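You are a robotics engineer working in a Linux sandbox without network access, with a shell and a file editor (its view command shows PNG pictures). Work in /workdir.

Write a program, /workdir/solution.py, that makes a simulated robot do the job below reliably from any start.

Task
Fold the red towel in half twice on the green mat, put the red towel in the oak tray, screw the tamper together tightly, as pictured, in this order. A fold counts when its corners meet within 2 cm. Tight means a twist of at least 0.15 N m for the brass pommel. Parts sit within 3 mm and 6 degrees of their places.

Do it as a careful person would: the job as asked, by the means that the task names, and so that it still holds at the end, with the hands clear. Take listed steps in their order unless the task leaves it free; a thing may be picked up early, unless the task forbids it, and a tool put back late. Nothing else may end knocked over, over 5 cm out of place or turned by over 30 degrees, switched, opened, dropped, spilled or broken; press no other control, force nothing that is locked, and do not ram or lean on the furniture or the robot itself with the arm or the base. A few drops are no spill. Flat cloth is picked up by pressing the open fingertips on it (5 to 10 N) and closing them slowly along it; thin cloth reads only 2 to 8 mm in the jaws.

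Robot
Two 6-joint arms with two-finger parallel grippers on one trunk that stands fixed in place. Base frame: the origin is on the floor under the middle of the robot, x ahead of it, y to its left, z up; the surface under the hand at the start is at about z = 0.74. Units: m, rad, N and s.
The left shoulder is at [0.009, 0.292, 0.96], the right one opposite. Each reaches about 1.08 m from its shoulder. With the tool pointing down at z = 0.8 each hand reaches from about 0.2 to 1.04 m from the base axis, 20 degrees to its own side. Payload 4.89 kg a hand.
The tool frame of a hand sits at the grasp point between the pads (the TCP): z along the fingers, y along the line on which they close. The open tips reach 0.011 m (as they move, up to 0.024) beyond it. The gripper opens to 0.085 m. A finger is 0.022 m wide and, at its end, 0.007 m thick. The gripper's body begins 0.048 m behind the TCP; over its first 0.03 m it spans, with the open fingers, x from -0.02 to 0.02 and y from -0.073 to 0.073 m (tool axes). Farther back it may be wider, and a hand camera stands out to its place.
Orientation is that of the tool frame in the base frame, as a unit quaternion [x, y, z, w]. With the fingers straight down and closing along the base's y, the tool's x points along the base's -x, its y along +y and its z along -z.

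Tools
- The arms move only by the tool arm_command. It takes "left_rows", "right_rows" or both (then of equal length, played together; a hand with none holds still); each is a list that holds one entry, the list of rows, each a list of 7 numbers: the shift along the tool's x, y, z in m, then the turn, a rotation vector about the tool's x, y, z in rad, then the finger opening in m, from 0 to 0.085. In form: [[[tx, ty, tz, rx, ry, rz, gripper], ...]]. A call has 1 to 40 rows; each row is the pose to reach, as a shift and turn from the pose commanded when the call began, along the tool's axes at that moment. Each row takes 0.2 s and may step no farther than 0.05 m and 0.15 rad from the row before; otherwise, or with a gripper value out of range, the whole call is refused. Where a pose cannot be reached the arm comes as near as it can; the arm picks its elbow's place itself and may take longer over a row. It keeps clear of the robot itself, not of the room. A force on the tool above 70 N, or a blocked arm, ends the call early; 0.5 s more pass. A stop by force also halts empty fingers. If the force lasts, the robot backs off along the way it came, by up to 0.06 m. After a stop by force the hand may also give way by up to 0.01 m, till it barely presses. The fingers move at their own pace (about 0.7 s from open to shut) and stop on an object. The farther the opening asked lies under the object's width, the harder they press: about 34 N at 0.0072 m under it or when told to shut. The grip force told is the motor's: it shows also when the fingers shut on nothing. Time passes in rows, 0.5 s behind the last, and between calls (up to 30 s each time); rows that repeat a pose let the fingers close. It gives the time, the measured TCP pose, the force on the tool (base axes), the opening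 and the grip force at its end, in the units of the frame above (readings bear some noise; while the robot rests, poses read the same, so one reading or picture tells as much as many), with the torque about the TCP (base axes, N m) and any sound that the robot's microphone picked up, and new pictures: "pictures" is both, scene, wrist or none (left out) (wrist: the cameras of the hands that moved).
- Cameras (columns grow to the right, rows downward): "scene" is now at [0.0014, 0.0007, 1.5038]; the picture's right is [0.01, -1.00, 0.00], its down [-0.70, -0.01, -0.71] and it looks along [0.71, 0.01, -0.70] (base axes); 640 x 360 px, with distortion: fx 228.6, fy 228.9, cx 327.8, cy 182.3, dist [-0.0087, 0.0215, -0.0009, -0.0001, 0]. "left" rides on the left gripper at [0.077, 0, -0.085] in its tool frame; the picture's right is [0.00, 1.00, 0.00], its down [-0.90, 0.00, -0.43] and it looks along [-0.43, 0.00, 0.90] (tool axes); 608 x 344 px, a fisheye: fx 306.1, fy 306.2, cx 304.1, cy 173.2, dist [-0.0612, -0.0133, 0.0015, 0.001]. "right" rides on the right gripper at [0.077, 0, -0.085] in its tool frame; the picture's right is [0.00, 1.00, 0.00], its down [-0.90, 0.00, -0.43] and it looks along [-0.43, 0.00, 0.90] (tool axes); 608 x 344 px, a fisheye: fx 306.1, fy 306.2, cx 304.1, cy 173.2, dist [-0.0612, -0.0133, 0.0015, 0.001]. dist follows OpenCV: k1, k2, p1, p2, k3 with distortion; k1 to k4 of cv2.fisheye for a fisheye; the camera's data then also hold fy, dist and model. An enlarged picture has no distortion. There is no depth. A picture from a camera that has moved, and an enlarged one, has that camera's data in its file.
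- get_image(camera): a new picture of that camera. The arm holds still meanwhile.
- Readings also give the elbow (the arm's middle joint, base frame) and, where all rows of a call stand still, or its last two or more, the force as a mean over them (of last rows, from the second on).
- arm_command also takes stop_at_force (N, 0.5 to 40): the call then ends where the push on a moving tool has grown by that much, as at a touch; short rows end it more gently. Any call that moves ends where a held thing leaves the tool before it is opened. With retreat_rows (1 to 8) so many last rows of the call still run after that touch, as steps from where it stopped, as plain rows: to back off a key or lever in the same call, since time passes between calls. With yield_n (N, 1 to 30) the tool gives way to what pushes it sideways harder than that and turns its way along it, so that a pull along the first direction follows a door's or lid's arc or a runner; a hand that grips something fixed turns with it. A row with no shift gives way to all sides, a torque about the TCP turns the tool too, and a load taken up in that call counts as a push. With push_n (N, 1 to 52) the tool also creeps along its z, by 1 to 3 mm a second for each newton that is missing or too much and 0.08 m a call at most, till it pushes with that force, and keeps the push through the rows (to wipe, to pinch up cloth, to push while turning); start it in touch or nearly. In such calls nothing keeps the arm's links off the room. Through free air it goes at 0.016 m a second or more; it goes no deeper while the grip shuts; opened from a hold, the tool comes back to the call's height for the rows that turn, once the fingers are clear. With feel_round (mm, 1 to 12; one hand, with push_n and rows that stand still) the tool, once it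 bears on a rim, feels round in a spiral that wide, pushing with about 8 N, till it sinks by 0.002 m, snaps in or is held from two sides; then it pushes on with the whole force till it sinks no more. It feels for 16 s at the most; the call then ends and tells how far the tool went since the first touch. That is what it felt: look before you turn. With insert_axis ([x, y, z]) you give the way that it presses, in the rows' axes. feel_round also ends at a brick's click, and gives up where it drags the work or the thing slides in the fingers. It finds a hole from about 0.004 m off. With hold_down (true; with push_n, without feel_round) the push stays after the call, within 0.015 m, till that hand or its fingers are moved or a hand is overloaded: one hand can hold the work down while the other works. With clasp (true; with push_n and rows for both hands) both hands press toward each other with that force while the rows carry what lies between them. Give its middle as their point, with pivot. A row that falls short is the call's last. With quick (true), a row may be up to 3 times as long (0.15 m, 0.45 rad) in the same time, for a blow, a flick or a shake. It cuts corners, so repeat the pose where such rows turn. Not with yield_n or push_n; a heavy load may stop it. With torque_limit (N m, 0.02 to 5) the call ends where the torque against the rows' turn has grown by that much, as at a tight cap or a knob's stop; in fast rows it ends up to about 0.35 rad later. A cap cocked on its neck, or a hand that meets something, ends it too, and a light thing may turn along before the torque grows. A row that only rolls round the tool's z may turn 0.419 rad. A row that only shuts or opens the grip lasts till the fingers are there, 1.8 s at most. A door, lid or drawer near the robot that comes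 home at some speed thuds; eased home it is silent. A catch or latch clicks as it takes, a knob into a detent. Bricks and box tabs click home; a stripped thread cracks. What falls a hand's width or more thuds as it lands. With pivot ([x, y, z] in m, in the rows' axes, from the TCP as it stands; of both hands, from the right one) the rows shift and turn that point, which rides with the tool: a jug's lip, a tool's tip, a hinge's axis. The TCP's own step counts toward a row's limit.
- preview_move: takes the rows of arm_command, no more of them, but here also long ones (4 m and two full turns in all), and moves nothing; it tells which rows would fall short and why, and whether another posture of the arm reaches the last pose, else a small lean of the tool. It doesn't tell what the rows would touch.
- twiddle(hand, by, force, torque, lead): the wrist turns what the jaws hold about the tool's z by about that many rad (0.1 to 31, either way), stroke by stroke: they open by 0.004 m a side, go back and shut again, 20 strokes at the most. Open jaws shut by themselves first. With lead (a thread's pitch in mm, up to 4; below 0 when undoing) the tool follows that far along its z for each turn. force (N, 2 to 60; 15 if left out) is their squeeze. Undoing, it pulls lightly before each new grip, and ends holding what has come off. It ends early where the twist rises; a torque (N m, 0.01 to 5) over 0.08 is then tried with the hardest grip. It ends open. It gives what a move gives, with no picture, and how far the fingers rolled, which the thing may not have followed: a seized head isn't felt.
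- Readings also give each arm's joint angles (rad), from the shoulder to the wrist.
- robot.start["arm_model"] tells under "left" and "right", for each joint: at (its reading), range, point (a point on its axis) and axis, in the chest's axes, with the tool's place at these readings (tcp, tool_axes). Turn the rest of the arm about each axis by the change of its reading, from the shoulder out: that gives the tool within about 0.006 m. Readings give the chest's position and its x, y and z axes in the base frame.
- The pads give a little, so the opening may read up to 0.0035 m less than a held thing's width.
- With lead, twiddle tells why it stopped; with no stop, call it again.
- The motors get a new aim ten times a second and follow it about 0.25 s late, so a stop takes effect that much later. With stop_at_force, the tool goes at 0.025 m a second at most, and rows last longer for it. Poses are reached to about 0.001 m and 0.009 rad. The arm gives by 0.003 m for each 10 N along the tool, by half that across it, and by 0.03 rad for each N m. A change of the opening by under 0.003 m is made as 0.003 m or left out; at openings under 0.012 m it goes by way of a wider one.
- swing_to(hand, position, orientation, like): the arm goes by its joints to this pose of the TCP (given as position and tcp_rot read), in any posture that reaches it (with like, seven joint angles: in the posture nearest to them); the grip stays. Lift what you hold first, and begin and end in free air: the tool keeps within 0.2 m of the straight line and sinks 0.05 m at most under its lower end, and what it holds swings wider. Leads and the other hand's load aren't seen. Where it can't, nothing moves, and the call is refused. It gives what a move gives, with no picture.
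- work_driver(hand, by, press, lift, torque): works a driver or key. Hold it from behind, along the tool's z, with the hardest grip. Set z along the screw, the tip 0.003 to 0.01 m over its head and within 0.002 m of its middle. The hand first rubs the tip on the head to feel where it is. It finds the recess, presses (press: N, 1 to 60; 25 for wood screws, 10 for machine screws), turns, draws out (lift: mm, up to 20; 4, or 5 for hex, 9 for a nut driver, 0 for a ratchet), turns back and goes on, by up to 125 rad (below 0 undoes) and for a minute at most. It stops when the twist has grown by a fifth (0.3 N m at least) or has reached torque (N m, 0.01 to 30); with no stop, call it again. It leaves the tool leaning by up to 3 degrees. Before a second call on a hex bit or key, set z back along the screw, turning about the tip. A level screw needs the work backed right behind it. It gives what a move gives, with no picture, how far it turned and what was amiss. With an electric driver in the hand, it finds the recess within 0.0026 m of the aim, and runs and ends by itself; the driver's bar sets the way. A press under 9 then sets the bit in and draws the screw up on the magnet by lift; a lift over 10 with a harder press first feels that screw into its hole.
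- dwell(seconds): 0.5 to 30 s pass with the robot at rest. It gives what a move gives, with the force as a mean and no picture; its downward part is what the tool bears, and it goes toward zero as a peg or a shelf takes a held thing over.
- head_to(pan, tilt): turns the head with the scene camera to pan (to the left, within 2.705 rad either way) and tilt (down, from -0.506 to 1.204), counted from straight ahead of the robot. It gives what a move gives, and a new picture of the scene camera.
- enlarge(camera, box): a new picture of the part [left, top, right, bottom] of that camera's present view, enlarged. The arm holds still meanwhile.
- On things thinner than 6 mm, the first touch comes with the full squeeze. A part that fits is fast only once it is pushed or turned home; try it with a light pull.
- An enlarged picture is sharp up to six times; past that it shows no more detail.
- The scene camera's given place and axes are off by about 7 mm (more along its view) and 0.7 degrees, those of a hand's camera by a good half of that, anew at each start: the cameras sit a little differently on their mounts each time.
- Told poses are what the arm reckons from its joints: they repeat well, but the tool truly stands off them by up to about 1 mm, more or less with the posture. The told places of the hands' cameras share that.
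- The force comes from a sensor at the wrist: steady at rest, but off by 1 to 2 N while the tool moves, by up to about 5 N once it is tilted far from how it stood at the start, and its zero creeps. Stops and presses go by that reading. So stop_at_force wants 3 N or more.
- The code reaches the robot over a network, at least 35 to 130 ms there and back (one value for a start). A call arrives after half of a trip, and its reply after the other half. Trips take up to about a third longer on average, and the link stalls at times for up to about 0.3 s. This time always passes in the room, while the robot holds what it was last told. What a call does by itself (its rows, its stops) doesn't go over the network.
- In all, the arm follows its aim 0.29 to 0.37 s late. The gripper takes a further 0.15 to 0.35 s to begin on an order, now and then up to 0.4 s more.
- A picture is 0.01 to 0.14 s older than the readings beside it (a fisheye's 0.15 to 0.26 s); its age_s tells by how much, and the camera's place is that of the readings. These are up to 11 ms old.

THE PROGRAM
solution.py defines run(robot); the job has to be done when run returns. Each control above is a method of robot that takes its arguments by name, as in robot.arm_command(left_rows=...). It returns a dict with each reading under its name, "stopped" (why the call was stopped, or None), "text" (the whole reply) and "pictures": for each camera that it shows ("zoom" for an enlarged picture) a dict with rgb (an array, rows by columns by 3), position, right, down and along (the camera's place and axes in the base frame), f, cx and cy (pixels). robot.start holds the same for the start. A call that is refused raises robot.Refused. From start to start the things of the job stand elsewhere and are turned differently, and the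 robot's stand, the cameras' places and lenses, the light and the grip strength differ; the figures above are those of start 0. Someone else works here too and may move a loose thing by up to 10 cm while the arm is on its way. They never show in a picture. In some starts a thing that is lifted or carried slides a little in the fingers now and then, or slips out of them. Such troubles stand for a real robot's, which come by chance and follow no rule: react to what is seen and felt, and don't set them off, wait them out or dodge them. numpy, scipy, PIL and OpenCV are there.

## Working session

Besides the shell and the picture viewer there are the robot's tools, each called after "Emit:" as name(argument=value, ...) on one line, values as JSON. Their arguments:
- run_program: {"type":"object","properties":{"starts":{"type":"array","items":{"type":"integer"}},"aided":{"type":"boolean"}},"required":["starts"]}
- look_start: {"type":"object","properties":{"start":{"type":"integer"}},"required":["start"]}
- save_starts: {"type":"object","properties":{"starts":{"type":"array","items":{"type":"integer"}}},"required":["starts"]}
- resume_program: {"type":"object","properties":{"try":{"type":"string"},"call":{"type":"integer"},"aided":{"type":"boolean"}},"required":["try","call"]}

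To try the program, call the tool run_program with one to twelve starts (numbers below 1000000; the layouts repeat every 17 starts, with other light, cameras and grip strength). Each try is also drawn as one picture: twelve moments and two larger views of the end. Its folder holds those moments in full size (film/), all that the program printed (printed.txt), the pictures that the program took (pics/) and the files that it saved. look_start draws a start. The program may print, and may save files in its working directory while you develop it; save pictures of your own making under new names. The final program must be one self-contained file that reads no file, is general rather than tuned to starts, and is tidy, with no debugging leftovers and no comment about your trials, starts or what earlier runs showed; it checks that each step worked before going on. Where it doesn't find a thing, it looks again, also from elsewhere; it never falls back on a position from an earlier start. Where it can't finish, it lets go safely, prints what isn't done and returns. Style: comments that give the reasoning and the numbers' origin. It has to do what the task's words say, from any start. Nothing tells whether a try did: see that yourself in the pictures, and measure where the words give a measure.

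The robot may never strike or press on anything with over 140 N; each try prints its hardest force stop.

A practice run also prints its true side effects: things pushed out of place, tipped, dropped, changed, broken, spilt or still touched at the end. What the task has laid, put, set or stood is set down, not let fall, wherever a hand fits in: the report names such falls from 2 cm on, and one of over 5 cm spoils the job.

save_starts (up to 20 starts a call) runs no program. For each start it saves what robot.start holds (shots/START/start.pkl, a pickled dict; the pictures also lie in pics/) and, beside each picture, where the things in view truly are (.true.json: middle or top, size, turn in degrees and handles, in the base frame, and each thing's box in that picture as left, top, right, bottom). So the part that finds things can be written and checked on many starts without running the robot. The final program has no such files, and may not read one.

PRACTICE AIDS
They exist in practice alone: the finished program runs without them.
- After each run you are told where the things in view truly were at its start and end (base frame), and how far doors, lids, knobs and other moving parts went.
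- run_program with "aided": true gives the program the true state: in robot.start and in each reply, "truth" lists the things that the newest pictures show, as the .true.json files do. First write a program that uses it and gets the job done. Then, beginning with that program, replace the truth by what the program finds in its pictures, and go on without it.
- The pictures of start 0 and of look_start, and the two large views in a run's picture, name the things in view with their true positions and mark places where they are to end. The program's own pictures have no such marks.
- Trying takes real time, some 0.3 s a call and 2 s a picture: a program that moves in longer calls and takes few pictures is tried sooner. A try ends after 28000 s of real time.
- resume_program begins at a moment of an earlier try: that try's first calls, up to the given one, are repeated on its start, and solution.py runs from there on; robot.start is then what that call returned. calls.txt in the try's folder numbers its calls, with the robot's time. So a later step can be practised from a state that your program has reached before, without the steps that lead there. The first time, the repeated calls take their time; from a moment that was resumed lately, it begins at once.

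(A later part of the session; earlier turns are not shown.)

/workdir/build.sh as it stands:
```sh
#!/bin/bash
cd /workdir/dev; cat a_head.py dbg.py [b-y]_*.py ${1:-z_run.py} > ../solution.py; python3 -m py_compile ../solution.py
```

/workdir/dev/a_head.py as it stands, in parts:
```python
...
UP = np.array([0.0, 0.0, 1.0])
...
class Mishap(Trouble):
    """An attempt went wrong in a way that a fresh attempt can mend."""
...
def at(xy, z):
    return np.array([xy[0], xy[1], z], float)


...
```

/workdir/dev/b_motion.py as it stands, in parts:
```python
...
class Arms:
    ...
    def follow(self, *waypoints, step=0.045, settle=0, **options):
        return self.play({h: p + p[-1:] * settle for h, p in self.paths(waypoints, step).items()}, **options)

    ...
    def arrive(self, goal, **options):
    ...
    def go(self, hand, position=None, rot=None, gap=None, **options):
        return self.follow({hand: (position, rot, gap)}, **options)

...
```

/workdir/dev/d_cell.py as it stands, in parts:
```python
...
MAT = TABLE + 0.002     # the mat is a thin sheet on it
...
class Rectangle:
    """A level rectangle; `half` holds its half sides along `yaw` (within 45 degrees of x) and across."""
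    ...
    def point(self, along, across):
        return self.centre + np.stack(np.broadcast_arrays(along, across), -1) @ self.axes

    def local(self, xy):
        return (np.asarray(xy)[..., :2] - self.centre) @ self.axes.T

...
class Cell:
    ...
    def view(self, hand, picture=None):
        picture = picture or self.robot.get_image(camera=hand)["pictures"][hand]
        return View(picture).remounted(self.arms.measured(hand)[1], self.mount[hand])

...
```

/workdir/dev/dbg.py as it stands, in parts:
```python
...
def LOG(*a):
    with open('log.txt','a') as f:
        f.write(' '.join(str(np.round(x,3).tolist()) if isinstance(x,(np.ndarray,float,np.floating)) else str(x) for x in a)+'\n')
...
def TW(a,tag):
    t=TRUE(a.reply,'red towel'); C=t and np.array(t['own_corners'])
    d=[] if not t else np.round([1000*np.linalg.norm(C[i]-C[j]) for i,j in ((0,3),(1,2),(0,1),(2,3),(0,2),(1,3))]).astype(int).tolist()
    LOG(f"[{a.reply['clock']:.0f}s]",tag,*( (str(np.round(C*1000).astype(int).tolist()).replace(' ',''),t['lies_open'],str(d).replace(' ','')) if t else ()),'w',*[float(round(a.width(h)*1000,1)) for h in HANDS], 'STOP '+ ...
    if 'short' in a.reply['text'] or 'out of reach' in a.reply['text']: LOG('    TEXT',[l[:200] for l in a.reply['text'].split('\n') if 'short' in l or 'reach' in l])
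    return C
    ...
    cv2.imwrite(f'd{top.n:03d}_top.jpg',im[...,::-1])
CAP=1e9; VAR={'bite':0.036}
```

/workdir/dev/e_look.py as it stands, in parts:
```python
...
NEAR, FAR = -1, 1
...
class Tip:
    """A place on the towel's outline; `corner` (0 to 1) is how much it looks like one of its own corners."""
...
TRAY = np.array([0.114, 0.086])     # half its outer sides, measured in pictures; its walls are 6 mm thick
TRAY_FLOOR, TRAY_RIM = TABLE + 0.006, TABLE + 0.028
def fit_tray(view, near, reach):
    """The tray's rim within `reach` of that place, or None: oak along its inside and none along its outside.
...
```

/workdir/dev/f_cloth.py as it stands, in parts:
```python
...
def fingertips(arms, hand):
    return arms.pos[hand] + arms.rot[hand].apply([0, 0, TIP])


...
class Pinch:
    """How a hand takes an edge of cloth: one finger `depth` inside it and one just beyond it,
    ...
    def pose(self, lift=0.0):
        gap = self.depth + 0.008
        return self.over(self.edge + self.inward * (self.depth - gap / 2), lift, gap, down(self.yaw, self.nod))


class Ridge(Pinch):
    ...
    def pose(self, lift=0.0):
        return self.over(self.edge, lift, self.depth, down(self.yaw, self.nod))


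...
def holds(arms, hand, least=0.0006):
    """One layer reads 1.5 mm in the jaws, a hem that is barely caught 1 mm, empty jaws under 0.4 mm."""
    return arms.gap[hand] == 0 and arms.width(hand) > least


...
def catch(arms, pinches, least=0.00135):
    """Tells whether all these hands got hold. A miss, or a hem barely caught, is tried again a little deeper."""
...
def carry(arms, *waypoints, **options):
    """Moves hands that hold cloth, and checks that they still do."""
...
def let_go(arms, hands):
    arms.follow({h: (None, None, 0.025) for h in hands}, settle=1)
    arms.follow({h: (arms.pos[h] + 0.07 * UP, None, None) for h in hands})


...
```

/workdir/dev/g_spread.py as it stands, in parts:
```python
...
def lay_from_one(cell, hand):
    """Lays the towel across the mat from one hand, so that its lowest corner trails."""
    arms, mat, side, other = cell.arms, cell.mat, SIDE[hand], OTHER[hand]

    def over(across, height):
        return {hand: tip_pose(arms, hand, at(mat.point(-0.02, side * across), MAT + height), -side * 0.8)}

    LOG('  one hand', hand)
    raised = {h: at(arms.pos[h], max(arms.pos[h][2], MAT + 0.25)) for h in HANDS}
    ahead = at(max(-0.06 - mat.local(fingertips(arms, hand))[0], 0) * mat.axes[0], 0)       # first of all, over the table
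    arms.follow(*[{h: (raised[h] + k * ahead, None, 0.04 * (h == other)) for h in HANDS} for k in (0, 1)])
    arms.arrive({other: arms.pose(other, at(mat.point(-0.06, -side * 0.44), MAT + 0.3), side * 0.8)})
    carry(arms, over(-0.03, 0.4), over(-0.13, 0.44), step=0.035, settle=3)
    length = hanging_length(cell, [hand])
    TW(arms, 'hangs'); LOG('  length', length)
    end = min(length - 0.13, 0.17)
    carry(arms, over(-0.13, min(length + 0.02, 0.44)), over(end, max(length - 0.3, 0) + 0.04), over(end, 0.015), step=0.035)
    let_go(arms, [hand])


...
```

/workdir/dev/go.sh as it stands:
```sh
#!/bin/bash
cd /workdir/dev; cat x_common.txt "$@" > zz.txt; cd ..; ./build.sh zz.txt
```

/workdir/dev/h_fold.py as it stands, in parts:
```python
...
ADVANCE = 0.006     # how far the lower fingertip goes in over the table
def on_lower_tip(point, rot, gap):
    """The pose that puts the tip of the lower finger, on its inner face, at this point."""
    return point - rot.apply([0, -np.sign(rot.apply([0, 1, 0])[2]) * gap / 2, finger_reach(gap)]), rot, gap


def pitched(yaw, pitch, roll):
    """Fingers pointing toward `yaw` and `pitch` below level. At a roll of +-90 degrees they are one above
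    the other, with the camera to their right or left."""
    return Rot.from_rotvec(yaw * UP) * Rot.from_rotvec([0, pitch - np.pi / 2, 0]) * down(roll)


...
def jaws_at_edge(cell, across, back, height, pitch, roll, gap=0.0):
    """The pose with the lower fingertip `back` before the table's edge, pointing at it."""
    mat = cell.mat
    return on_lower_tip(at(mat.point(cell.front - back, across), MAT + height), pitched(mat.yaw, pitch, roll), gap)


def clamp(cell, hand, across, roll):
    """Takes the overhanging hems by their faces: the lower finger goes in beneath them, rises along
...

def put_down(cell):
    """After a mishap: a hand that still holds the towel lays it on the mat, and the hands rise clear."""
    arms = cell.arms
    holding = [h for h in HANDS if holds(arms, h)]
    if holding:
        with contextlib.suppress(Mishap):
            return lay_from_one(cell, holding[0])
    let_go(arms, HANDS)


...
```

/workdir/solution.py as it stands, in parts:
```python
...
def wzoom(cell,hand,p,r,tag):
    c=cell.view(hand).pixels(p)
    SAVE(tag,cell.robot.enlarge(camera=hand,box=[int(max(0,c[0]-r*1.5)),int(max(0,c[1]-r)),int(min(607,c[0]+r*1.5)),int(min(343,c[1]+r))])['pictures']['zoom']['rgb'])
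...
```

```bash
cd /workdir; cat > dev/widths.py <<'E'
import re,sys,ast,numpy as np,itertools,glob
for d in sorted(glob.glob('runs/0*')):
    try: L=open(d+'/log.txt').read().split('\n')
    except: continue
    R=[(m[1],np.array(ast.literal_eval(m[2])),float(m[3]),float(m[4])) for l in L if (m:=re.match(r'\[\d+s\] ([a-zA-Z ]+) (\[\[.*?\]\]).* w ([\d.]+) ([\d.]+)',l))]
    md=lambda C:int(max(np.linalg.norm((a-b)[:2]) for a,b in itertools.combinations(C,2)))
    for i,(t,C,w,_) in enumerate(R):
        if t=='raised' and w<3.85 and i>1:
            P=R[i-1][1]; B=R[i-2][1]; o=np.argsort(B[:,2])
            w2=[r[3] for r in R[:i] if r[0]=='over'][-1:] 
            print(d[5:],w,'f2w',w2,'x',(B[o,0]-B[:,0].min()).tolist(),'z',(B[o,2]-743).tolist(),'rise',(C-P)[o,2].tolist(),md(B),' '.join(f"{r[0][:5]}:{r[2]}:{md(r[1])}" for r in R[i+1:i+4]))
E
python3 dev/widths.py; grep -h "OVERHANG =" dev/old/* 2>/dev/null | sort | uniq -c; ls dev/old; ls runs/064_start0 | head -20
```

```text
065_start26 3.6 f2w [2.7] x [0, 8, 13, 4] z [-4, 1, 17, 23] rise [16, 14, 13, 13] 22 drawn:24.8:26 clamp:4.0:35 raise:4.0:36
069_start138 3.8 f2w [2.4] x [12, 13, 0, 7] z [-10, 3, 4, 6] rise [15, 14, 17, 12] 14 drawn:24.8:19 clamp:3.8:14 raise:3.8:15
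069_start138 3.8 f2w [2.4] x [19, 14, 0, 4] z [-16, -4, -3, -1] rise [13, 12, 13, 15] 19 drawn:24.8:27 clamp:3.5:15 raise:3.5:15
069_start138 3.5 f2w [2.4] x [27, 0, 3, 14] z [-20, -9, -6, -6] rise [9, 15, 14, 13] 27 drawn:24.8:30 look:85.1:29 look:85.1:29
069_start138 3.5 f2w [2.4] x [6, 0, 3, 4] z [-8, 0, 2, 14] rise [12, 14, 11, 19] 15 drawn:24.8:18 clamp:3.5:18 raise:3.5:20
069_start138 3.5 f2w [2.4] x [13, 0, 2, 1] z [-10, -10, -6, 11] rise [8, 13, 14, 14] 18 drawn:24.8:25 clamp:4.6:19 raise:4.6:19
069_start159 3.6 f2w [2.3] x [15, 3, 6, 0] z [-4, -3, 5, 6] rise [12, 14, 17, 14] 17 drawn:24.8:19 clamp:3.6:15 raise:3.6:16
069_start159 3.6 f2w [2.3] x [7, 19, 0, 5] z [-17, -12, -10, -10] rise [9, 9, 9, 17] 19 drawn:25.6:22 clamp:5.6:30 raise:5.6:30
074_start163 3.7 f2w [2.4] x [16, 15, 0, 3] z [-16, -6, 6, 8] rise [13, 14, 13, 14] 17 drawn:24.8:25 clamp:5.1:26 raise:5.1:26
074_start165 3.5 f2w [2.5] x [7, 2, 0, 0] z [-18, -11, -11, 12] rise [14, 14, 14, 14] 9 drawn:24.8:31 clamp:5.5:26 raise:5.5:26
074_start172 3.5 f2w [2.4] x [9, 0, 14, 4] z [-24, -12, -1, 6] rise [14, 16, 16, 15] 26 drawn:24.9:28 clamp:4.8:33 raise:4.8:37
      2 OVERHANG = 0.009    # enough for a bite of 2 cm, too little to hang down
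      2 OVERHANG = 0.014    # enough for a bite of 2 cm, too little to hang down
      2 OVERHANG = 0.02    # enough for a bite of 2 cm, too little to hang down
      1 OVERHANG = 0.023    # enough for a bite of 2 cm, too little to hang down
      1 OVERHANG = 0.027    # enough for a bite of 2 cm, too little to hang down
      3 OVERHANG = np.array([0.024, 0.019])     # left and right: enough for a bite, too little to hang down
b_motion_066.py
d_cell_067.py
d_cell_068.py
e_look_066.py
e_look_069.py
e_look_v1.py
f_cloth.py
f_cloth_064.py
f_cloth_066.py
f_cloth_v1.py
g_fold.py
g_fold_L2.py
g_fold_L3.py
g_fold_L4.py
g_fold_across.py
g_fold_v1.py
g_fold_v2.py
g_fold_v3.py
g_fold_v4.py
g_fold_v5.py
g_fold_v6.py
g_spread_064.py
g_spread_066.py
g_spread_068.py
h_fold_064.py
h_fold_066.py
h_fold_068.py
i_tamper_v1.py
i_tamper_v2.py
calls.txt
d001_top.jpg
d002_sheet.jpg
d003_hang.jpg
d004_top.jpg
d005_sheet.jpg
d006_hang.jpg
d007_top.jpg
d008_sheet.jpg
d009_hang.jpg
d010_top.jpg
d011_top.jpg
d012_hem.jpg
d013_top.jpg
d014_top.jpg
d015_w.jpg
d016_tray.jpg
d017_tray.jpg
d018_tray.jpg
d019_top.jpg
```

```bash
cd /workdir; diff dev/old/h_fold_064.py dev/h_fold.py | grep "^<" | cut -c1-190 | head -60; python3 dev/stages.py runs/074_* | tail -16
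```

```text
< OVERHANG = np.array([0.024, 0.019])     # left and right: enough for a bite, too little to hang down
<     return [left, Ridge(cell, "right", near, -axes[0], 0.04, max(left.nod - 0.07, 0))]
<     mat, robot = cell.mat, cell.robot
<     u, v = View(robot.get_image(camera="scene")["pictures"]["scene"]).pixels(points).mean((0, 1)).astype(int).tolist()
<     rgb = View(robot.enlarge(camera="scene", box=[u - 48, v - 27, u + 48, v + 27])["pictures"]["zoom"]).sample(points)
< def fold_over(cell, strip, bite=0.02):
<     arms, mat, axes = cell.arms, cell.mat, strip.box.axes
<     end += 0.005
<         lean = Rot.from_rotvec(-0.7 * k * at(axes[0], 0)) * upright
<         return {"right": jaws_at_edge(cell, start + k * (end - start), back - ADVANCE - 0.004 * k, height, pitch, (0.98 * turned - 0.5) * np.pi, gap),
< def carry_to_tray(cell, packet, tray, inset=0.04):
<     for _ in range(3):
<         if holds(arms, "left", 0.0038):     # four layers read 4.0 mm or more, three 3.5 mm
<         floor = TRAY_FLOOR if place is tray else MAT
<         return {"left": on_lower_tip(at(place.point(along, off), floor + height), pitched(place.yaw, pitch, np.pi / 2), gap)}
<         carry(arms, *[hand(place, *pose) for pose in ((0.08, 0.16, 1.1), (0.035, 0.1, 1.0), (-0.03, 0.045, 0.9), (-0.072, 0.014, 0.85))],
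<         arms.follow(hand(place, -0.072, 0.014, 0.85, 0.025), step=0.012, settle=2)
<     arms.follow(hand(spot, -0.072, 0.014, 0.85), step=0.007, settle=4)
<     arms.follow(hand(tray, -0.1, 0.04, 0.85, 0.025), hand(tray, -0.12, 0.12, 1.1, 0.025), step=0.015)
< def lies_in_tray(cell):
<     top = Top(cell.view("left"), cell.mat, cell.mat.local(tray.centre)[1])
<     return (top.shows_towel and Sheet(top).measures(LONG / 2, SHORT / 2, 0.022) and tray.depth(top.outline).min() > 0.002)
<     for _ in range(2):
<             if not packet.measures(LONG / 2, SHORT / 2, 0.015):
<             if lies_in_tray(cell):
<                 TW(cell.arms, 'END')
<                 return
<             raise Mishap("the towel does not lie folded in the tray")
074_start160    9, -8 |   4,  4 |   0, -8 |  16,  5 |   8, 11 |   7, 10 |   5, 13 |   7, 14 |   7, 13 |   7, 13 |  10, 11 |   8, 14
074_start161    3, -6 |   7,  6 |   0, -9 |   7,  3 |   5,  8 |   3,  8 |  10,  9 |  13, 20 |  11, 21 |  13, 12 |   6,  6 |   6,  7
074_start163    8, -8 |   7,  5 |   4,  2 |  -6, -5 | -11, -6 | -14, -5 |  -2, -3 |   3, 11 |   3,  8 |  -1,  2 |  -7,  0
074_start164    2, -5 |   6,  6 |   1, -4 |   3, -3 |   6,  0 |   1,  0 |   5,  1 |  13,  9 |  10, 10 |  12,  9 |   5, 10 |   3, 12
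074_start165    7, -3 |   4,  6 |   0, -9 |   1,  2 |   0,  4 |  -4,  4 |   0,  9 |  -4, 10 |  -4, 10 |  -5,  9 |   6,  7 |   5,  6
074_start166    9, -9 |   5,  7 |   2,  2 |  -2, -4 |  -2, -5 |  -2, -5 |   2, -2 |   5, -1 |   4, -2 |   6, -1 |   3, -3 |   2, -4
074_start167    7, -8 |   4,  2 |   3,  4 |  -2, -4 |  -3, -1 |  -3, -1 |   2,  3 |   5,  0 |   6,  1 |  12,  2 |   1, -1 |   1, -3
074_start169    1, -3 |   2,  1 |   2, -3 |   9, -4 |   6, -3 |   5, -5 |   4, -4 |   5, -3 |   4, -4 |   2, -6 |   3, -6 |   3, -6
074_start171    0, -8 |   5,  5 |   5,  1 |   1, -2 |  -1, -2 |  -1, -2 |   0, -2 |   5,  8 |   6,  6 |   4, -3 |   0, -6 |  -1, -5
074_start172    0, -4 |  12, 10 |  -3, -7 |  19, -3 |   6, -6 |   4, -8 |  11,  0 | -37,-11 | -36, -7 | -36, -8 | -28,-13 | -36, -7
              seenL   | seenR   | drag    | over1   | free1   | ironed1 | clamped1 | laid1   | shut1   | laid2   | free2   | END1   
mean            5, -6 |   6,  6 |   2, -3 |   5, -2 |   1, -0 |  -0, -0 |   4,  2 |   2,  6 |   1,  6 |   2,  3 |  -0,  0 |  -1,  2
std             3,  2 |   3,  2 |   2,  5 |   8,  4 |   6,  6 |   6,  6 |   4,  6 |  14,  9 |  13,  8 |  14,  7 |  10,  8 |  13,  8
```

```bash
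cd /workdir/dev; cat exp19.txt cases.txt variants.txt carry.py; ls claims | wc -l; grep -n "get_image\|enlarge" ../runs/074_start164/calls.txt | tail -12; tail -32 ../runs/074_start164/calls.txt | cut -c1-100; cat d_cell.py | sed -n 1,200p | grep -n "def \|class "
```

```text
def which(robot,names):
    t=robot.start['clock']
    return min(names,key=lambda n:min(abs(float(l.split()[1])-t)+abs(int(l.split()[0])-names[n])*1000 for l in open(f'/workdir/runs/{n}/calls.txt') if l[0].isdigit()))
CASES=eval(open('/workdir/dev/cases.txt').read())
def run(robot):
    name=which(robot,CASES); cell=from_log(robot,name); arms,mat=cell.arms,cell.mat
    variants=eval(open('/workdir/dev/variants.txt').read()); VAR.update(variants[claim()%len(variants)]); LOG('VAR',name,VAR)
    packet=Sheet(look_down(cell,-0.1))
    try:
        carry_to_tray(cell,packet,find_tray(cell),VAR['inset']); check_in_tray(cell)
    except Mishap as m: LOG('MISHAP',m)
{'069_start148':126,'069_start150':126,'063_start6':122,'064_start11':126,'069_start158':92}
[{'inset':0.048},{'inset':0.04}]
import sys,re,ast,numpy as np,itertools
for d in sys.argv[1:]:
    L=open(d+'/log.txt').read().split('\n'); out=[]; order=None
    for l in L:
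        if l.startswith('VAR'): out.append(l[4:])
        elif l.startswith('MISHAP'): out.append(l)
        elif m:=re.match(r'\[\d+s\] (look|laid|free|raised) (\[\[.*?\]\])',l):
            C=np.array(ast.literal_eval(m[2])); order=np.argsort(C[:,2]) if order is None else order
            out.append(m[1][:2]+' '+(l.split()[-2] if m[1]=='raised' else ','.join(str(int(x)) for x in np.linalg.norm(C[order,:2]-np.median(C[:,:2],0),axis=1))))
        elif m:=re.match(r'\s+sheet \S+ box \[.*?\] (\S+) d (\[.*?\]) w (\[.*?\])',l): out.append(' '.join(m.groups()))
    print(d[5:8],' | '.join(out))
3
165:165 322.0 s get_image
166:166 322.2 s get_image
167:167 322.3 s enlarge
170:170 325.0 s get_image
187:187 366.4 s get_image
188:188 367.2 s get_image
189:189 367.4 s get_image
190:190 367.5 s enlarge
199:199 381.2 s get_image
200:200 382.0 s get_image
201:201 382.3 s get_image
202:202 382.4 s enlarge
171 325.8 s preview_move
172 329.1 s arm_command
173 331.5 s arm_command
174 333.1 s arm_command
175 335.6 s arm_command
176 337.1 s arm_command
177 341.2 s arm_command
178 345.1 s arm_command
179 346.7 s arm_command
180 348.6 s arm_command
181 354.3 s arm_command
182 359.1 s arm_command
183 360.6 s arm_command
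184 363.1 s arm_command
185 363.2 s preview_move
186 366.4 s arm_command
187 366.4 s get_image
188 367.2 s get_image
189 367.4 s get_image
190 367.5 s enlarge
191 367.7 s preview_move
192 369.4 s arm_command
193 370.5 s arm_command
194 372.8 s arm_command
195 377.4 s arm_command
196 379.1 s arm_command
197 379.2 s preview_move
198 381.1 s arm_command
199 381.2 s get_image
200 382.0 s get_image
201 382.3 s get_image
202 382.4 s enlarge
9:def chroma(rgb, blur=0.7):
15:def is_green(rgb):
20:def disk(radius):
24:def morph(mask, operation, radius):
28:def largest(mask):
33:class Rectangle:
36:    def __init__(self, centre, half, yaw):
41:    def around(cls, points):
47:    def point(self, along, across):
50:    def local(self, xy):
53:    def depth(self, xy):
58:class Cell:
61:    def __init__(self, robot):
66:    def view(self, hand, picture=None):
70:    def head_view(self, box=None):
75:    def spot_mat(self):
85:    def survey(self):
108:def green_patch(views):
115:def rim_pixels(view, mat, reach):
136:def fit_mat_and_mounts(mat, shots):
141:    def unpack(x):
144:    def misfit(x, rims):
165:def table_front(mat, views):
```

```bash
cd /workdir/dev; cp h_fold.py old/h_fold_074.py; python3 - <<'E'
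s=open('h_fold.py').read()
a=s.index('def carry_to_tray'); b=s.index('def put_down')
new='''def slide_onto_mat(cell, packet, across):
    """The left hand takes all four hems by their faces, the right one the crease, and together they slide the
    folded towel wholly onto the mat. On the way the table's edge combs out the drooping corners. The jaws
    open for a moment, with the lower finger still under the hems, so that the layers settle."""
    arms, mat, axes = cell.arms, cell.mat, packet.box.axes
    low = clamp(cell, "left", across, np.pi / 2)
    if not holds(arms, "left", 0.0033):     # four layers read 3.5 mm or more, and each makes 0.8 mm
        raise Mishap("not all four layers were caught")
    crease = Pinch(cell, "right", Tip((packet.corners[FAR, "left"] + packet.corners[FAR, "right"]) / 2, -axes[0]), -axes[1], VAR['depth'])
    LOG('  crease', crease.yaw, crease.nod)
    arms.arrive({"right": crease.pose(0.06)})
    if not catch(arms, [crease]):
        raise Mishap("the crease was not caught")

    def hands(shift, height, pitch):
        """The pitch keeps the lower knuckle off the table."""
        return {"left": jaws_at_edge(cell, across, -ADVANCE - shift, height, pitch, np.pi / 2),
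                "right": (arms.pos["right"] + at(shift * mat.axes[0], -0.005), None, None)}

    carry(arms, hands(0.035, 0.007, low), hands(0.065, 0.01, max(low, 0.7)), step=0.008, settle=1)
    TW(arms, 'laid')
    let_go(arms, ["right"])
    arms.go("right", *arms.pose("right", at(mat.point(-0.06, -0.3), MAT + 0.22)))
    for gap in (0.025, 0):
        arms.go("left", *jaws_at_edge(cell, across, -ADVANCE - 0.065, 0.01, max(low, 0.7), np.pi / 2, gap), step=0.007, settle=4)
        TW(arms, 'open' if gap else 'shut')
    if VAR.get('pic'): wzoom(cell, 'right', at(mat.point(-0.06, across), MAT), 90, 'w')


def carry_to_tray(cell, packet, tray, inset=0.04):
    """Hanging from its hems the towel keeps its folds; it lands with its first crease at the tray's far end.
    The hold lies nearer to the corners than to the second crease, since loose corners would flop under."""
    arms, mat = cell.arms, cell.mat
    across = mat.local(packet.corners[NEAR, "left"])[1] - inset
    off = across - mat.local(packet.box.centre)[1]
    slide_onto_mat(cell, packet, across)

    def hand(along, height, pitch, gap=0):
        """Held left of its middle, the towel hangs a little to the left, so the hand starts farther right.
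        The pitch keeps the lower knuckle off the tray's rim."""
        aside = np.interp(along, [-0.064, 0.04], [0, -VAR['aside']])
        return {"left": on_lower_tip(at(tray.point(along, off + aside), TRAY_FLOOR + height), pitched(tray.yaw, pitch, np.pi / 2), gap)}

    lift = [{"left": jaws_at_edge(cell, across, back, height, pitch, np.pi / 2)} for back, height, pitch in ((-0.095, 0.12, 1.0), (-0.165, 0.23, 1.1))]
    reply = carry(arms, *lift, hand(0.08, 0.23, 1.1), step=0.025, settle=2, pictures="wrist")
    TW(arms, 'over tray')
    seen = fit_tray(cell.view("left", reply["pictures"]["left"]), tray.centre, 0.12)
    if seen and np.linalg.norm(seen.centre - tray.centre) > 0.012:      # somebody has moved it
        tray = seen
        carry(arms, hand(0.08, 0.23, 1.1), step=0.025, settle=2)
    carry(arms, hand(0.08, 0.16, 1.1), hand(0.04, 0.1, 1.0), hand(-0.022, 0.045, 0.9), hand(-0.064, 0.014, 0.85), step=0.02, settle=1)
    TW(arms, 'laid')
    arms.follow(hand(-0.064, 0.014, 0.85, 0.025), step=0.012, settle=2)
    TW(arms, 'open')
    arms.follow(hand(-0.092, 0.04, 0.85, 0.025), hand(-0.112, 0.12, 1.1, 0.025), step=0.015)
    TW(arms, 'free')


'''
open('h_fold.py','w').write(s[:a]+new+s[b:])
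E
sed -i "s/VAR={'bite':0.036}/VAR={'bite':0.036,'depth':0.024,'aside':0.008}/" dbg.py
grep -n "enlarge" ../runs/074_start172/calls.txt | tail -3;  grep -n "enlarge" ../runs/074_start163/calls.txt | head -12 | tail -6; grep -n "enlarge" ../runs/074_start161/calls.txt | tail -3
echo "{'069_start148':126,'069_start150':126,'074_start164':167,'069_start158':92}" > cases.txt; echo "[{'inset':0.044,'pic':1}]" > variants.txt; ./go.sh exp19.txt
```

```text
158:158 311.3 s enlarge
190:190 369.1 s enlarge
202:202 383.4 s enlarge
141:141 259.2 s enlarge
175:175 319.8 s enlarge
207:207 380.3 s enlarge
219:219 394.9 s enlarge
217:217 416.7 s enlarge
240:240 461.0 s enlarge
252:252 475.0 s enlarge
```

Emit:
resume_program(try="074_start164", call=167, aided=true)

```text
start 164: the program ran to its end; ended at 369 s after 26 calls; force stops 1, the hardest at 81 N; side effects: bar towel is still touched; picture: runs/075_start164/film.png
truly, at the start (base frame, m): red towel middle [0.776, -0.03, 0.76], its own corners [[0.72, -0.046, 0.743], [0.806, -0.128, 0.749], [0.827, -0.101, 0.743], [0.73, 0.079, 0.743]], 22% lying open; towel tray top [0.856, 0.287, 0.746], turned -92.0 degrees; tamping disc middle [0.894, -0.356, 0.777], turned -170.0 degrees; blue levelling collar middle [0.952, -0.129, 0.747], turned 16.0 degrees; walnut tamper grip middle [0.786, -0.31, 0.758], turned -46.0 degrees; brass pommel middle [0.683, -0.333, 0.749], turned 114.0 degrees; new seal middle [0.725, -0.453, 0.745], turned -90.0 degrees; brass crown disc middle [0.705, -0.531, 0.745], turned -90.0 degrees; cracked seal middle [0.81, -0.453, 0.745], turned -90.0 degrees; knurled nut middle [0.705, -0.603, 0.748], turned -90.0 degrees; oak tray middle [0.856, 0.287, 0.754], turned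 -92.0 degrees
truly, at the end (base frame, m): red towel middle [0.697, 0.021, 0.751], its own corners [[0.612, 0.074, 0.756], [0.612, 0.06, 0.748], [0.619, 0.072, 0.761], [0.608, 0.062, 0.765]], 22% lying open; green mat top [0.795, -0.045, 0.742], turned -90.0 degrees; towel tray top [0.856, 0.287, 0.746], turned -92.0 degrees; tamping disc middle [0.894, -0.356, 0.777], turned -170.0 degrees; blue levelling collar middle [0.952, -0.129, 0.747], turned 16.0 degrees; walnut tamper grip middle [0.786, -0.31, 0.758], turned -46.0 degrees; brass pommel middle [0.683, -0.333, 0.749], turned 114.0 degrees; oak tray middle [0.856, 0.287, 0.754], turned -92.0 degrees; leaflet middle [1.119, -0.146, 0.873], turned -94.0 degrees
```

```bash
cd /workdir; cut -c1-220 runs/075_start164/log.txt; tail -8 runs/075_start164/calls.txt
```

```text
VAR 074_start164 {'bite': 0.036, 'depth': 0.024, 'aside': 0.008, 'inset': 0.044, 'pic': 1}
[324s] look [[606,76,738],[605,65,729],[615,78,747],[599,63,744]] 0.25 [16,24,14,22,13,16] w 85.1 40.3 
  sheet 0.241 box [182, 125] 0.04 d [180, 172] w [125, 127] [599, 77] 14 [605, -48] 11 [779, 84] 9 [777, -42] 1
  tray 0.8109999895095825 [0.856, 0.287] -2.578 true [0.856, 0.287, 0.746] -92.0
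  pitch 0.45
[337s] clamped [[607,76,757],[605,59,745],[617,75,768],[602,64,768]] 0.25 [17,30,21,19,15,24] w 4.6 40.3 
  crease 1.615 0.0
[350s] pinched [[607,76,757],[605,59,745],[617,75,767],[602,64,768]] 0.25 [17,30,21,19,14,24] w 4.6 0.0 
[359s] pinched [[607,76,757],[605,59,745],[617,75,767],[602,64,768]] 0.25 [17,30,21,19,14,24] w 4.6 0.0 
[367s] pinched [[607,76,757],[605,59,745],[617,75,768],[602,64,769]] 0.24 [18,30,21,19,15,25] w 4.6 1.9 
HARDSTOP 368.9 stopped in row 6 (left hand): the force on the tool passed its limit at 81 N (the readings are from after the stop); the commanded pose is now the mea
[369s] STOPPED [[611,74,756],[612,60,748],[619,72,761],[608,62,765]] 0.22 [15,19,16,15,10,18] w 4.2 1.9 STOP stopped in row 6 (left hand): the force on the tool passed its limit at 81 N (the readings are from 
MISHAP a hand was stopped while it carried the towel
186 354.0 s arm_command
187 358.0 s arm_command
188 359.1 s arm_command
189 360.2 s arm_command
190 362.5 s arm_command
191 365.8 s arm_command
192 367.2 s arm_command
193 368.9 s arm_command
```

View /workdir/runs/075_start164/film.png

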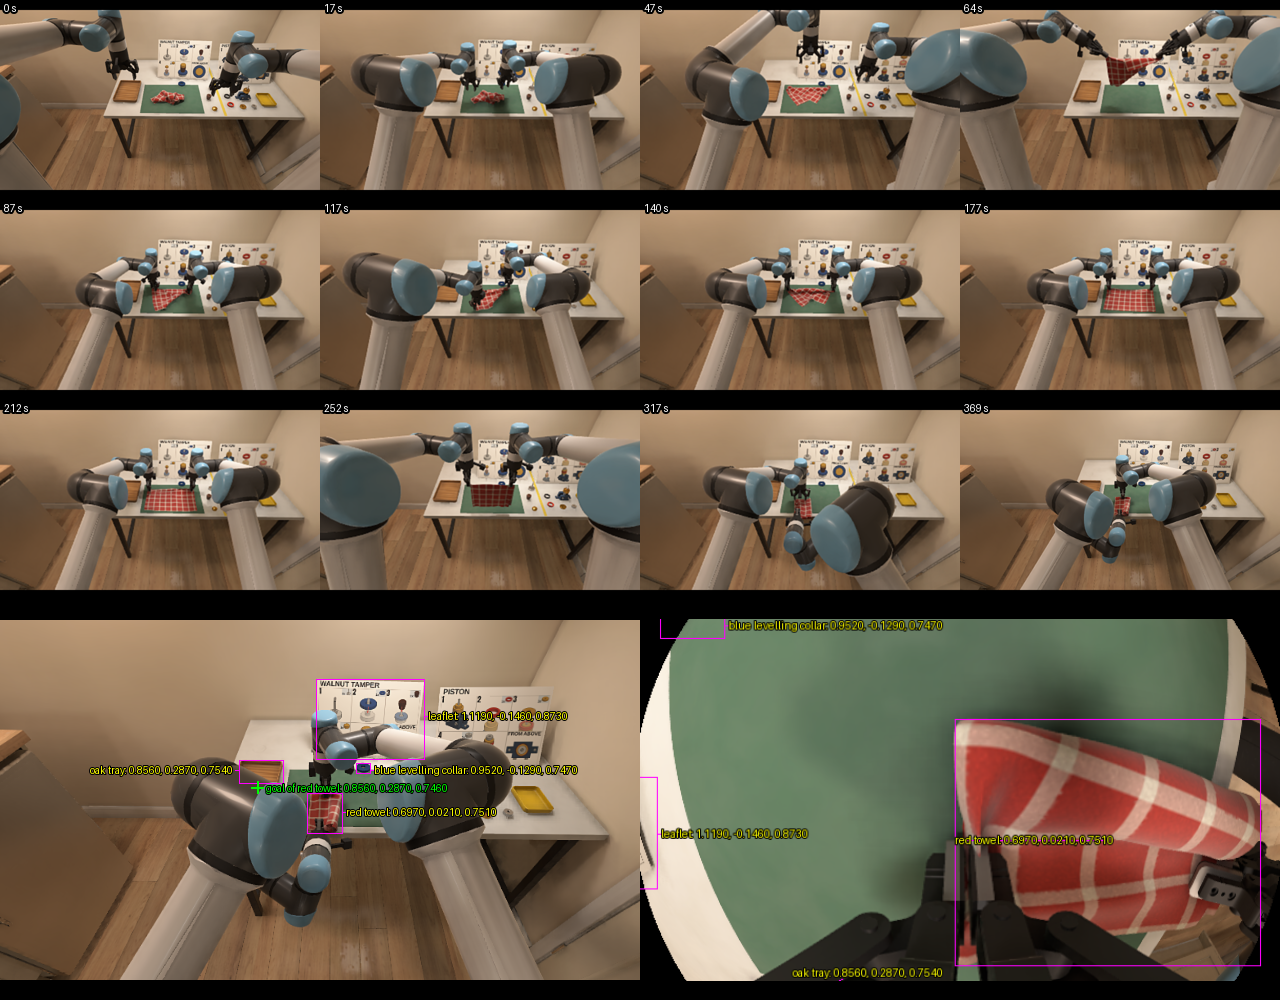

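```bash
cd /workdir/dev; cp h_fold.py old/h_fold_slide.py; cp old/h_fold_074.py h_fold.py; python3 - <<'E'
s=open('h_fold.py').read()
a=s.index('def carry_to_tray'); b=s.index('def put_down')
new='''def carry_to_tray(cell, packet, tray, inset=0.04):
    """Takes all four hems by their faces, draws the folded towel wholly onto the mat, and from there lays
    it in the tray. Hanging from its hems it keeps its folds; it lands with its first crease at the far end.
    The hold lies nearer to the corners than to the second crease, since loose corners would flop under."""
    arms, mat = cell.arms, cell.mat
    across = mat.local(packet.corners[NEAR, "left"])[1] - inset
    off = across - mat.local(packet.box.centre)[1]
    low = clamp(cell, "left", across, np.pi / 2)
    if not holds(arms, "left", 0.0033):     # four layers read 3.5 mm or more, and each makes 0.8 mm
        raise Mishap("not all four layers were caught")

    def hand(place, along, height, pitch, gap=0):
        """Held left of its middle, the towel hangs a little to the left, so the hand starts farther right."""
        floor, aside = TRAY_FLOOR if place is tray else MAT, np.interp(along, [-0.064, 0.04], [0, -VAR['aside'][place is tray]])
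        return {"left": on_lower_tip(at(place.point(along, off + aside), floor + height), pitched(place.yaw, pitch, np.pi / 2), gap)}

    def steps(tag, *path, **options):
        if not VAR.get('trace'):
            return carry(arms, *path, **options)
        for k, w in enumerate(path):
            reply = carry(arms, w, **options); TW(arms, tag + 'abcdefg'[k])
            if VAR['trace'] > 1: wzoom(cell, 'right', fingertips(arms, 'left') - 0.03 * UP, 70, tag)
        return reply

    def lay(place):
        """The pitch keeps the lower knuckle off the table and the tray's rim."""
        steps('lay', *[hand(place, *pose) for pose in ((0.08, 0.16, 1.1), (0.04, 0.1, 1.0), (-0.022, 0.045, 0.9), (-0.064, 0.014, 0.85))],
              step=0.02, settle=1)
        TW(arms, 'laid')
        arms.follow(hand(place, -0.064, 0.014, 0.85, 0.025), step=0.012, settle=2)
        TW(arms, 'open')

    spot = Rectangle(mat.point(-0.03, across - off), TRAY, mat.yaw)
    steps('lift', *[{"left": jaws_at_edge(cell, across, back, height, pitch, np.pi / 2)} for back, height, pitch in (
        (-ADVANCE, 0.022, low), (-0.02, 0.06, low), (-0.07, 0.14, 0.8))], hand(spot, 0.02, 0.22, 1.1), hand(spot, 0.08, 0.21, 1.1), step=0.025, settle=1)
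    lay(spot)
    arms.follow(hand(spot, -0.064, 0.014, 0.85), step=0.007, settle=4)
    TW(arms, 'shut')
    reply = steps('lift', hand(spot, -0.04, 0.12, 1.0), hand(spot, 0.03, 0.23, 1.1), hand(tray, 0.08, 0.23, 1.1), step=0.025, settle=2, pictures="wrist")
    TW(arms, 'over tray')
    seen = fit_tray(cell.view("left", reply["pictures"]["left"]), tray.centre, 0.12)
    if seen and np.linalg.norm(seen.centre - tray.centre) > 0.012:      # somebody has moved it
        tray = seen
        carry(arms, hand(tray, 0.08, 0.23, 1.1), step=0.025, settle=2)
    lay(tray)
    arms.follow(hand(tray, -0.092, 0.04, 0.85, 0.025), hand(tray, -0.112, 0.12, 1.1, 0.025), step=0.015)
    TW(arms, 'free')


'''
open('h_fold.py','w').write(s[:a]+new+s[b:])
s=open('dbg.py').read()
s=s.replace("VAR={'bite':0.036,'depth':0.024,'aside':0.008}","VAR={'bite':0.036,'aside':(0,0.008)}")
s=s.replace("""'STOP '+str(a.reply['stopped'])[:100] if a.reply['stopped'] else '')
    if 'short'""","""'STOP '+str(a.reply['stopped'])[:100] if a.reply['stopped'] else '',*(['tip',(fingertips(a,'left')*1000).astype(int)] if VAR.get('trace') else []))
    if 'short'""")
open('dbg.py','w').write(s)
E
echo "[{'inset':0.044,'trace':1}]" > variants.txt; ./go.sh exp19.txt
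```

```text
(no output)
```

Emit:
resume_program(try="074_start164", call=167, aided=true)

```text
start 164: the program ran to its end; ended at 379 s after 37 calls; force stops 0; side effects: none; picture: runs/076_start164/film.png
truly, at the start (base frame, m): red towel middle [0.776, -0.03, 0.76], its own corners [[0.72, -0.046, 0.743], [0.806, -0.128, 0.749], [0.827, -0.101, 0.743], [0.73, 0.079, 0.743]], 22% lying open; towel tray top [0.856, 0.287, 0.746], turned -92.0 degrees; tamping disc middle [0.894, -0.356, 0.777], turned -170.0 degrees; blue levelling collar middle [0.952, -0.129, 0.747], turned 16.0 degrees; walnut tamper grip middle [0.786, -0.31, 0.758], turned -46.0 degrees; brass pommel middle [0.683, -0.333, 0.749], turned 114.0 degrees; new seal middle [0.725, -0.453, 0.745], turned -90.0 degrees; brass crown disc middle [0.705, -0.531, 0.745], turned -90.0 degrees; cracked seal middle [0.81, -0.453, 0.745], turned -90.0 degrees; knurled nut middle [0.705, -0.603, 0.748], turned -90.0 degrees; oak tray middle [0.856, 0.287, 0.754], turned -92.0 degrees
truly, at the end (base frame, m): red towel middle [0.845, 0.287, 0.751], its own corners [[0.765, 0.35, 0.751], [0.762, 0.342, 0.747], [0.775, 0.348, 0.759], [0.759, 0.34, 0.758]], 26% lying open; green mat top [0.795, -0.045, 0.742], turned -90.0 degrees; towel tray top [0.856, 0.287, 0.746], turned -92.0 degrees; tamping disc middle [0.894, -0.356, 0.777], turned -170.0 degrees; blue levelling collar middle [0.952, -0.129, 0.747], turned 16.0 degrees; walnut tamper grip middle [0.786, -0.31, 0.758], turned -46.0 degrees; brass pommel middle [0.683, -0.333, 0.749], turned 114.0 degrees; new seal middle [0.725, -0.453, 0.745], turned -90.0 degrees; cracked seal middle [0.81, -0.453, 0.745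], turned -90.0 degrees; oak tray middle [0.856, 0.287, 0.754], turned -92.0 degrees; brass crown disc middle [0.705, -0.531, 0.745], turned -90.0 degrees; knurled nut middle [0.705, -0.603, 0.748], turned -90.0 degrees; yellow tray middle [0.77, -0.71, 0.751], turned -90.0 degrees; leaflet middle [1.059, -0.62, 0.873], turned -90.0 degrees; leaflet middle [1.119, -0.146, 0.873], turned -94.0 degrees
```

```bash
cd /workdir; cut -c1-200 runs/076_start164/log.txt | sed 's/ 0\.[0-9]* \[[0-9,]*\] w/ w/'
```

```text
VAR 074_start164 {'bite': 0.036, 'aside': (0, 0.008), 'inset': 0.044, 'trace': 1}
[324s] look [[606,76,738],[605,65,729],[615,78,747],[599,63,744]] w 85.1 40.3  tip [696, -24, 1048]
  sheet 0.242 box [182, 125] 0.04 d [182, 171] w [126, 126] [599, 78] 14 [606, -47] 11 [780, 85] 10 [778, -41] 1
  tray 0.7990000247955322 [0.854, 0.287] -2.578 true [0.856, 0.287, 0.746] -92.0
  pitch 0.45
[337s] clamped [[607,75,758],[605,58,745],[620,72,771],[605,63,769]] w 4.6 40.3  tip [626, 33, 749]
[338s] lifta [[608,75,772],[606,59,759],[620,73,783],[605,64,782]] w 4.2 40.3  tip [626, 33, 764]
[339s] liftb [[622,75,810],[619,58,797],[632,75,818],[618,65,819]] w 4.2 40.3  tip [640, 33, 802]
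[341s] liftc [[676,74,896],[669,57,885],[690,74,901],[676,63,907]] w 4.2 40.3  tip [690, 33, 882]
[343s] liftd [[776,73,979],[766,55,970],[793,72,980],[780,62,989]] w 4.2 40.3  tip [786, 31, 960]
[345s] lifte [[837,74,970],[827,55,962],[854,72,971],[841,62,981]] w 4.2 40.3  tip [846, 32, 952]
[346s] laya [[837,74,920],[827,55,911],[854,72,921],[841,62,930]] w 4.2 40.3  tip [846, 32, 902]
[348s] layb [[794,74,859],[786,56,850],[811,73,861],[797,63,870]] w 4.2 40.3  tip [806, 32, 842]
[350s] layc [[730,75,802],[724,58,793],[747,74,807],[733,64,814]] w 4.2 40.3  tip [744, 33, 787]
[352s] layd [[687,76,771],[682,59,761],[706,73,778],[690,64,783]] w 4.2 40.3  tip [702, 33, 756]
[352s] laid [[687,76,771],[682,59,761],[706,73,778],[690,64,783]] w 4.2 40.3  tip [702, 33, 756]
[353s] open [[685,74,768],[682,57,761],[699,76,775],[689,64,785]] w 25.1 40.3  tip [712, 33, 763]
[355s] shut [[689,75,773],[682,59,761],[702,74,777],[688,64,784]] w 4.2 40.3  tip [702, 33, 756]
[357s] lifta [[716,74,881],[705,56,869],[729,73,883],[716,63,891]] w 4.2 40.3  tip [726, 33, 862]
[360s] liftb [[789,74,992],[777,57,981],[802,72,992],[790,62,1002]] w 4.2 40.3  tip [796, 32, 972]
[363s] liftc [[929,333,996],[917,316,985],[943,331,996],[930,321,1006]] w 4.2 40.3  tip [935, 291, 976]
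[363s] over tray [[929,333,996],[917,316,985],[943,331,996],[930,321,1006]] w 4.2 40.3  tip [935, 291, 976]
  tray 0.6060000061988831 [0.862, 0.287] 0.0 true [0.856, 0.287, 0.746] -92.0
[365s] laya [[927,334,926],[915,317,915],[941,331,926],[928,322,935]] w 4.2 40.3  tip [934, 292, 906]
[367s] layb [[884,336,865],[874,319,854],[896,335,865],[884,325,874]] w 4.2 40.3  tip [894, 294, 846]
[369s] layc [[821,343,808],[814,328,796],[834,342,811],[820,332,818]] w 4.2 40.3  tip [832, 301, 791]
[371s] layd [[777,349,777],[770,333,765],[789,348,780],[776,338,787]] w 4.2 40.3  tip [790, 307, 761]
[371s] laid [[777,349,777],[770,333,765],[789,348,780],[776,338,787]] w 4.2 40.3  tip [790, 307, 761]
[372s] open [[774,347,773],[771,331,765],[789,349,778],[778,337,788]] w 25.1 40.3  tip [800, 306, 767]
[375s] free [[765,350,751],[762,342,747],[775,348,759],[759,340,758]] w 25.1 40.3  tip [754, 308, 870]
  tray 0.7950000166893005 [0.854, 0.287] -2.578 true [0.856, 0.287, 0.746] -92.0
[378s] look [[765,350,751],[762,342,747],[775,348,759],[759,340,758]] w 85.1 40.3  tip [767, 284, 988]
  sheet 0.254 box [187, 139] -0.05 d [175, 172] w [132, 124] [760, 358] 1 [761, 226] 1 [935, 342] 1 [934, 217] 3
```

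```bash
cd /workdir/dev; python3 - <<'E'
s=open('h_fold.py').read()
s=s.replace("    lay(spot)\n","    TW(arms, 'hangs')\n    lay(spot)\n")
open('h_fold.py','w').write(s)
E
cat > carry.py <<'E'
import sys,re,ast,numpy as np,itertools
for d in sys.argv[1:]:
    L=open(d+'/log.txt').read().split('\n'); out=[]; order=None
    for l in L:
        if l.startswith('VAR'): out.append(l[4:].replace("'bite': 0.036, ",'').replace("'",''))
        elif l.startswith('MISHAP'): out.append(l)
        elif m:=re.match(r'\[\d+s\] (look|clamped|hangs|laid|shut|over tray|free) (\[\[.*?\]\])',l):
            C=np.array(ast.literal_eval(m[2])); order=np.argsort(C[:,2]) if order is None else order
            out.append(m[1][:2]+' %d,%d,%d'%tuple(C[order[0]]-C[order[1]]))
        elif m:=re.match(r'\s+sheet \S+ box \[.*?\] (\S+) d (\[.*?\]) w (\[.*?\])',l): out.append(' '.join(m.groups()).replace(', ',','))
    print(d[5:8],' | '.join(out),'md',int(max(np.linalg.norm((a-b)[:2]) for a,b in itertools.combinations(C,2))))
E
rm -rf claims/*; echo "[{'inset':0.044,'aside':(0.012,0.012)},{'inset':0.044,'aside':(0,0.008)},{'inset':0.036,'aside':(0,0.008)}]" > variants.txt; ./go.sh exp19.txt
```

```text
(no output)
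```

Emit:
resume_program(try="074_start164", call=167, aided=true)

```text
start 164: the program ran to its end; ended at 368 s after 25 calls; force stops 0; side effects: none; picture: runs/077_start164/film.png
truly, at the start (base frame, m): red towel middle [0.776, -0.03, 0.76], its own corners [[0.72, -0.046, 0.743], [0.806, -0.128, 0.749], [0.827, -0.101, 0.743], [0.73, 0.079, 0.743]], 22% lying open; towel tray top [0.856, 0.287, 0.746], turned -92.0 degrees; tamping disc middle [0.894, -0.356, 0.777], turned -170.0 degrees; blue levelling collar middle [0.952, -0.129, 0.747], turned 16.0 degrees; walnut tamper grip middle [0.786, -0.31, 0.758], turned -46.0 degrees; brass pommel middle [0.683, -0.333, 0.749], turned 114.0 degrees; new seal middle [0.725, -0.453, 0.745], turned -90.0 degrees; brass crown disc middle [0.705, -0.531, 0.745], turned -90.0 degrees; cracked seal middle [0.81, -0.453, 0.745], turned -90.0 degrees; knurled nut middle [0.705, -0.603, 0.748], turned -90.0 degrees; oak tray middle [0.856, 0.287, 0.754], turned -92.0 degrees
truly, at the end (base frame, m): red towel middle [0.844, 0.285, 0.751], its own corners [[0.766, 0.35, 0.751], [0.763, 0.343, 0.747], [0.776, 0.349, 0.759], [0.759, 0.34, 0.758]], 26% lying open; green mat top [0.795, -0.045, 0.742], turned -90.0 degrees; towel tray top [0.856, 0.287, 0.746], turned -92.0 degrees; tamping disc middle [0.894, -0.356, 0.777], turned -170.0 degrees; blue levelling collar middle [0.952, -0.129, 0.747], turned 16.0 degrees; walnut tamper grip middle [0.786, -0.31, 0.758], turned -46.0 degrees; brass pommel middle [0.683, -0.333, 0.749], turned 114.0 degrees; new seal middle [0.725, -0.453, 0.745], turned -90.0 degrees; cracked seal middle [0.81, -0.453, 0.745], turned -90.0 degrees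; oak tray middle [0.856, 0.287, 0.754], turned -92.0 degrees; brass crown disc middle [0.705, -0.531, 0.745], turned -90.0 degrees; knurled nut middle [0.705, -0.603, 0.748], turned -90.0 degrees; yellow tray middle [0.77, -0.71, 0.751], turned -90.0 degrees; leaflet middle [1.059, -0.62, 0.873], turned -90.0 degrees; leaflet middle [1.119, -0.146, 0.873], turned -94.0 degrees
```

Emit:
resume_program(try="074_start164", call=167, aided=true)

```text
start 164: the program ran to its end; ended at 368 s after 25 calls; force stops 0; side effects: none; picture: runs/078_start164/film.png
truly, at the start (base frame, m): red towel middle [0.776, -0.03, 0.76], its own corners [[0.72, -0.046, 0.743], [0.806, -0.128, 0.749], [0.827, -0.101, 0.743], [0.73, 0.079, 0.743]], 22% lying open; towel tray top [0.856, 0.287, 0.746], turned -92.0 degrees; tamping disc middle [0.894, -0.356, 0.777], turned -170.0 degrees; blue levelling collar middle [0.952, -0.129, 0.747], turned 16.0 degrees; walnut tamper grip middle [0.786, -0.31, 0.758], turned -46.0 degrees; brass pommel middle [0.683, -0.333, 0.749], turned 114.0 degrees; new seal middle [0.725, -0.453, 0.745], turned -90.0 degrees; brass crown disc middle [0.705, -0.531, 0.745], turned -90.0 degrees; cracked seal middle [0.81, -0.453, 0.745], turned -90.0 degrees; knurled nut middle [0.705, -0.603, 0.748], turned -90.0 degrees; oak tray middle [0.856, 0.287, 0.754], turned -92.0 degrees
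truly, at the end (base frame, m): red towel middle [0.846, 0.289, 0.751], its own corners [[0.767, 0.351, 0.751], [0.762, 0.343, 0.747], [0.776, 0.35, 0.759], [0.759, 0.339, 0.759]], 25% lying open; green mat top [0.795, -0.045, 0.742], turned -90.0 degrees; towel tray top [0.856, 0.287, 0.746], turned -92.0 degrees; tamping disc middle [0.894, -0.356, 0.777], turned -170.0 degrees; blue levelling collar middle [0.952, -0.129, 0.747], turned 16.0 degrees; walnut tamper grip middle [0.786, -0.31, 0.758], turned -46.0 degrees; brass pommel middle [0.683, -0.333, 0.749], turned 114.0 degrees; new seal middle [0.725, -0.453, 0.745], turned -90.0 degrees; cracked seal middle [0.81, -0.453, 0.745], turned -90.0 degrees; oak tray middle [0.856, 0.287, 0.754], turned -92.0 degrees; brass crown disc middle [0.705, -0.531, 0.745], turned -90.0 degrees; knurled nut middle [0.705, -0.603, 0.748], turned -90.0 degrees; yellow tray middle [0.77, -0.71, 0.751], turned -90.0 degrees; leaflet middle [1.059, -0.62, 0.873], turned -90.0 degrees; leaflet middle [1.119, -0.146, 0.873], turned -94.0 degrees
```

Emit:
resume_program(try="074_start164", call=167, aided=true)

```text
start 164: the program ran to its end; ended at 368 s after 25 calls; force stops 0; side effects: none; picture: runs/079_start164/film.png
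truly, at the start (base frame, m): red towel middle [0.776, -0.03, 0.76], its own corners [[0.72, -0.046, 0.743], [0.806, -0.128, 0.749], [0.827, -0.101, 0.743], [0.73, 0.079, 0.743]], 22% lying open; towel tray top [0.856, 0.287, 0.746], turned -92.0 degrees; tamping disc middle [0.894, -0.356, 0.777], turned -170.0 degrees; blue levelling collar middle [0.952, -0.129, 0.747], turned 16.0 degrees; walnut tamper grip middle [0.786, -0.31, 0.758], turned -46.0 degrees; brass pommel middle [0.683, -0.333, 0.749], turned 114.0 degrees; new seal middle [0.725, -0.453, 0.745], turned -90.0 degrees; brass crown disc middle [0.705, -0.531, 0.745], turned -90.0 degrees; cracked seal middle [0.81, -0.453, 0.745], turned -90.0 degrees; knurled nut middle [0.705, -0.603, 0.748], turned -90.0 degrees; oak tray middle [0.856, 0.287, 0.754], turned -92.0 degrees
truly, at the end (base frame, m): red towel middle [0.846, 0.288, 0.751], its own corners [[0.765, 0.349, 0.749], [0.761, 0.343, 0.747], [0.775, 0.349, 0.758], [0.759, 0.338, 0.756]], 26% lying open; green mat top [0.795, -0.045, 0.742], turned -90.0 degrees; towel tray top [0.856, 0.287, 0.746], turned -92.0 degrees; tamping disc middle [0.894, -0.356, 0.777], turned -170.0 degrees; blue levelling collar middle [0.952, -0.129, 0.747], turned 16.0 degrees; walnut tamper grip middle [0.786, -0.31, 0.758], turned -46.0 degrees; brass pommel middle [0.683, -0.333, 0.749], turned 114.0 degrees; new seal middle [0.725, -0.453, 0.745], turned -90.0 degrees; cracked seal middle [0.81, -0.453, 0.745], turned -90.0 degrees; oak tray middle [0.856, 0.287, 0.754], turned -92.0 degrees; brass crown disc middle [0.705, -0.531, 0.745], turned -90.0 degrees; knurled nut middle [0.705, -0.603, 0.748], turned -90.0 degrees; yellow tray middle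 [0.77, -0.71, 0.751], turned -90.0 degrees; leaflet middle [1.059, -0.62, 0.873], turned -90.0 degrees; leaflet middle [1.119, -0.146, 0.873], turned -94.0 degrees
```

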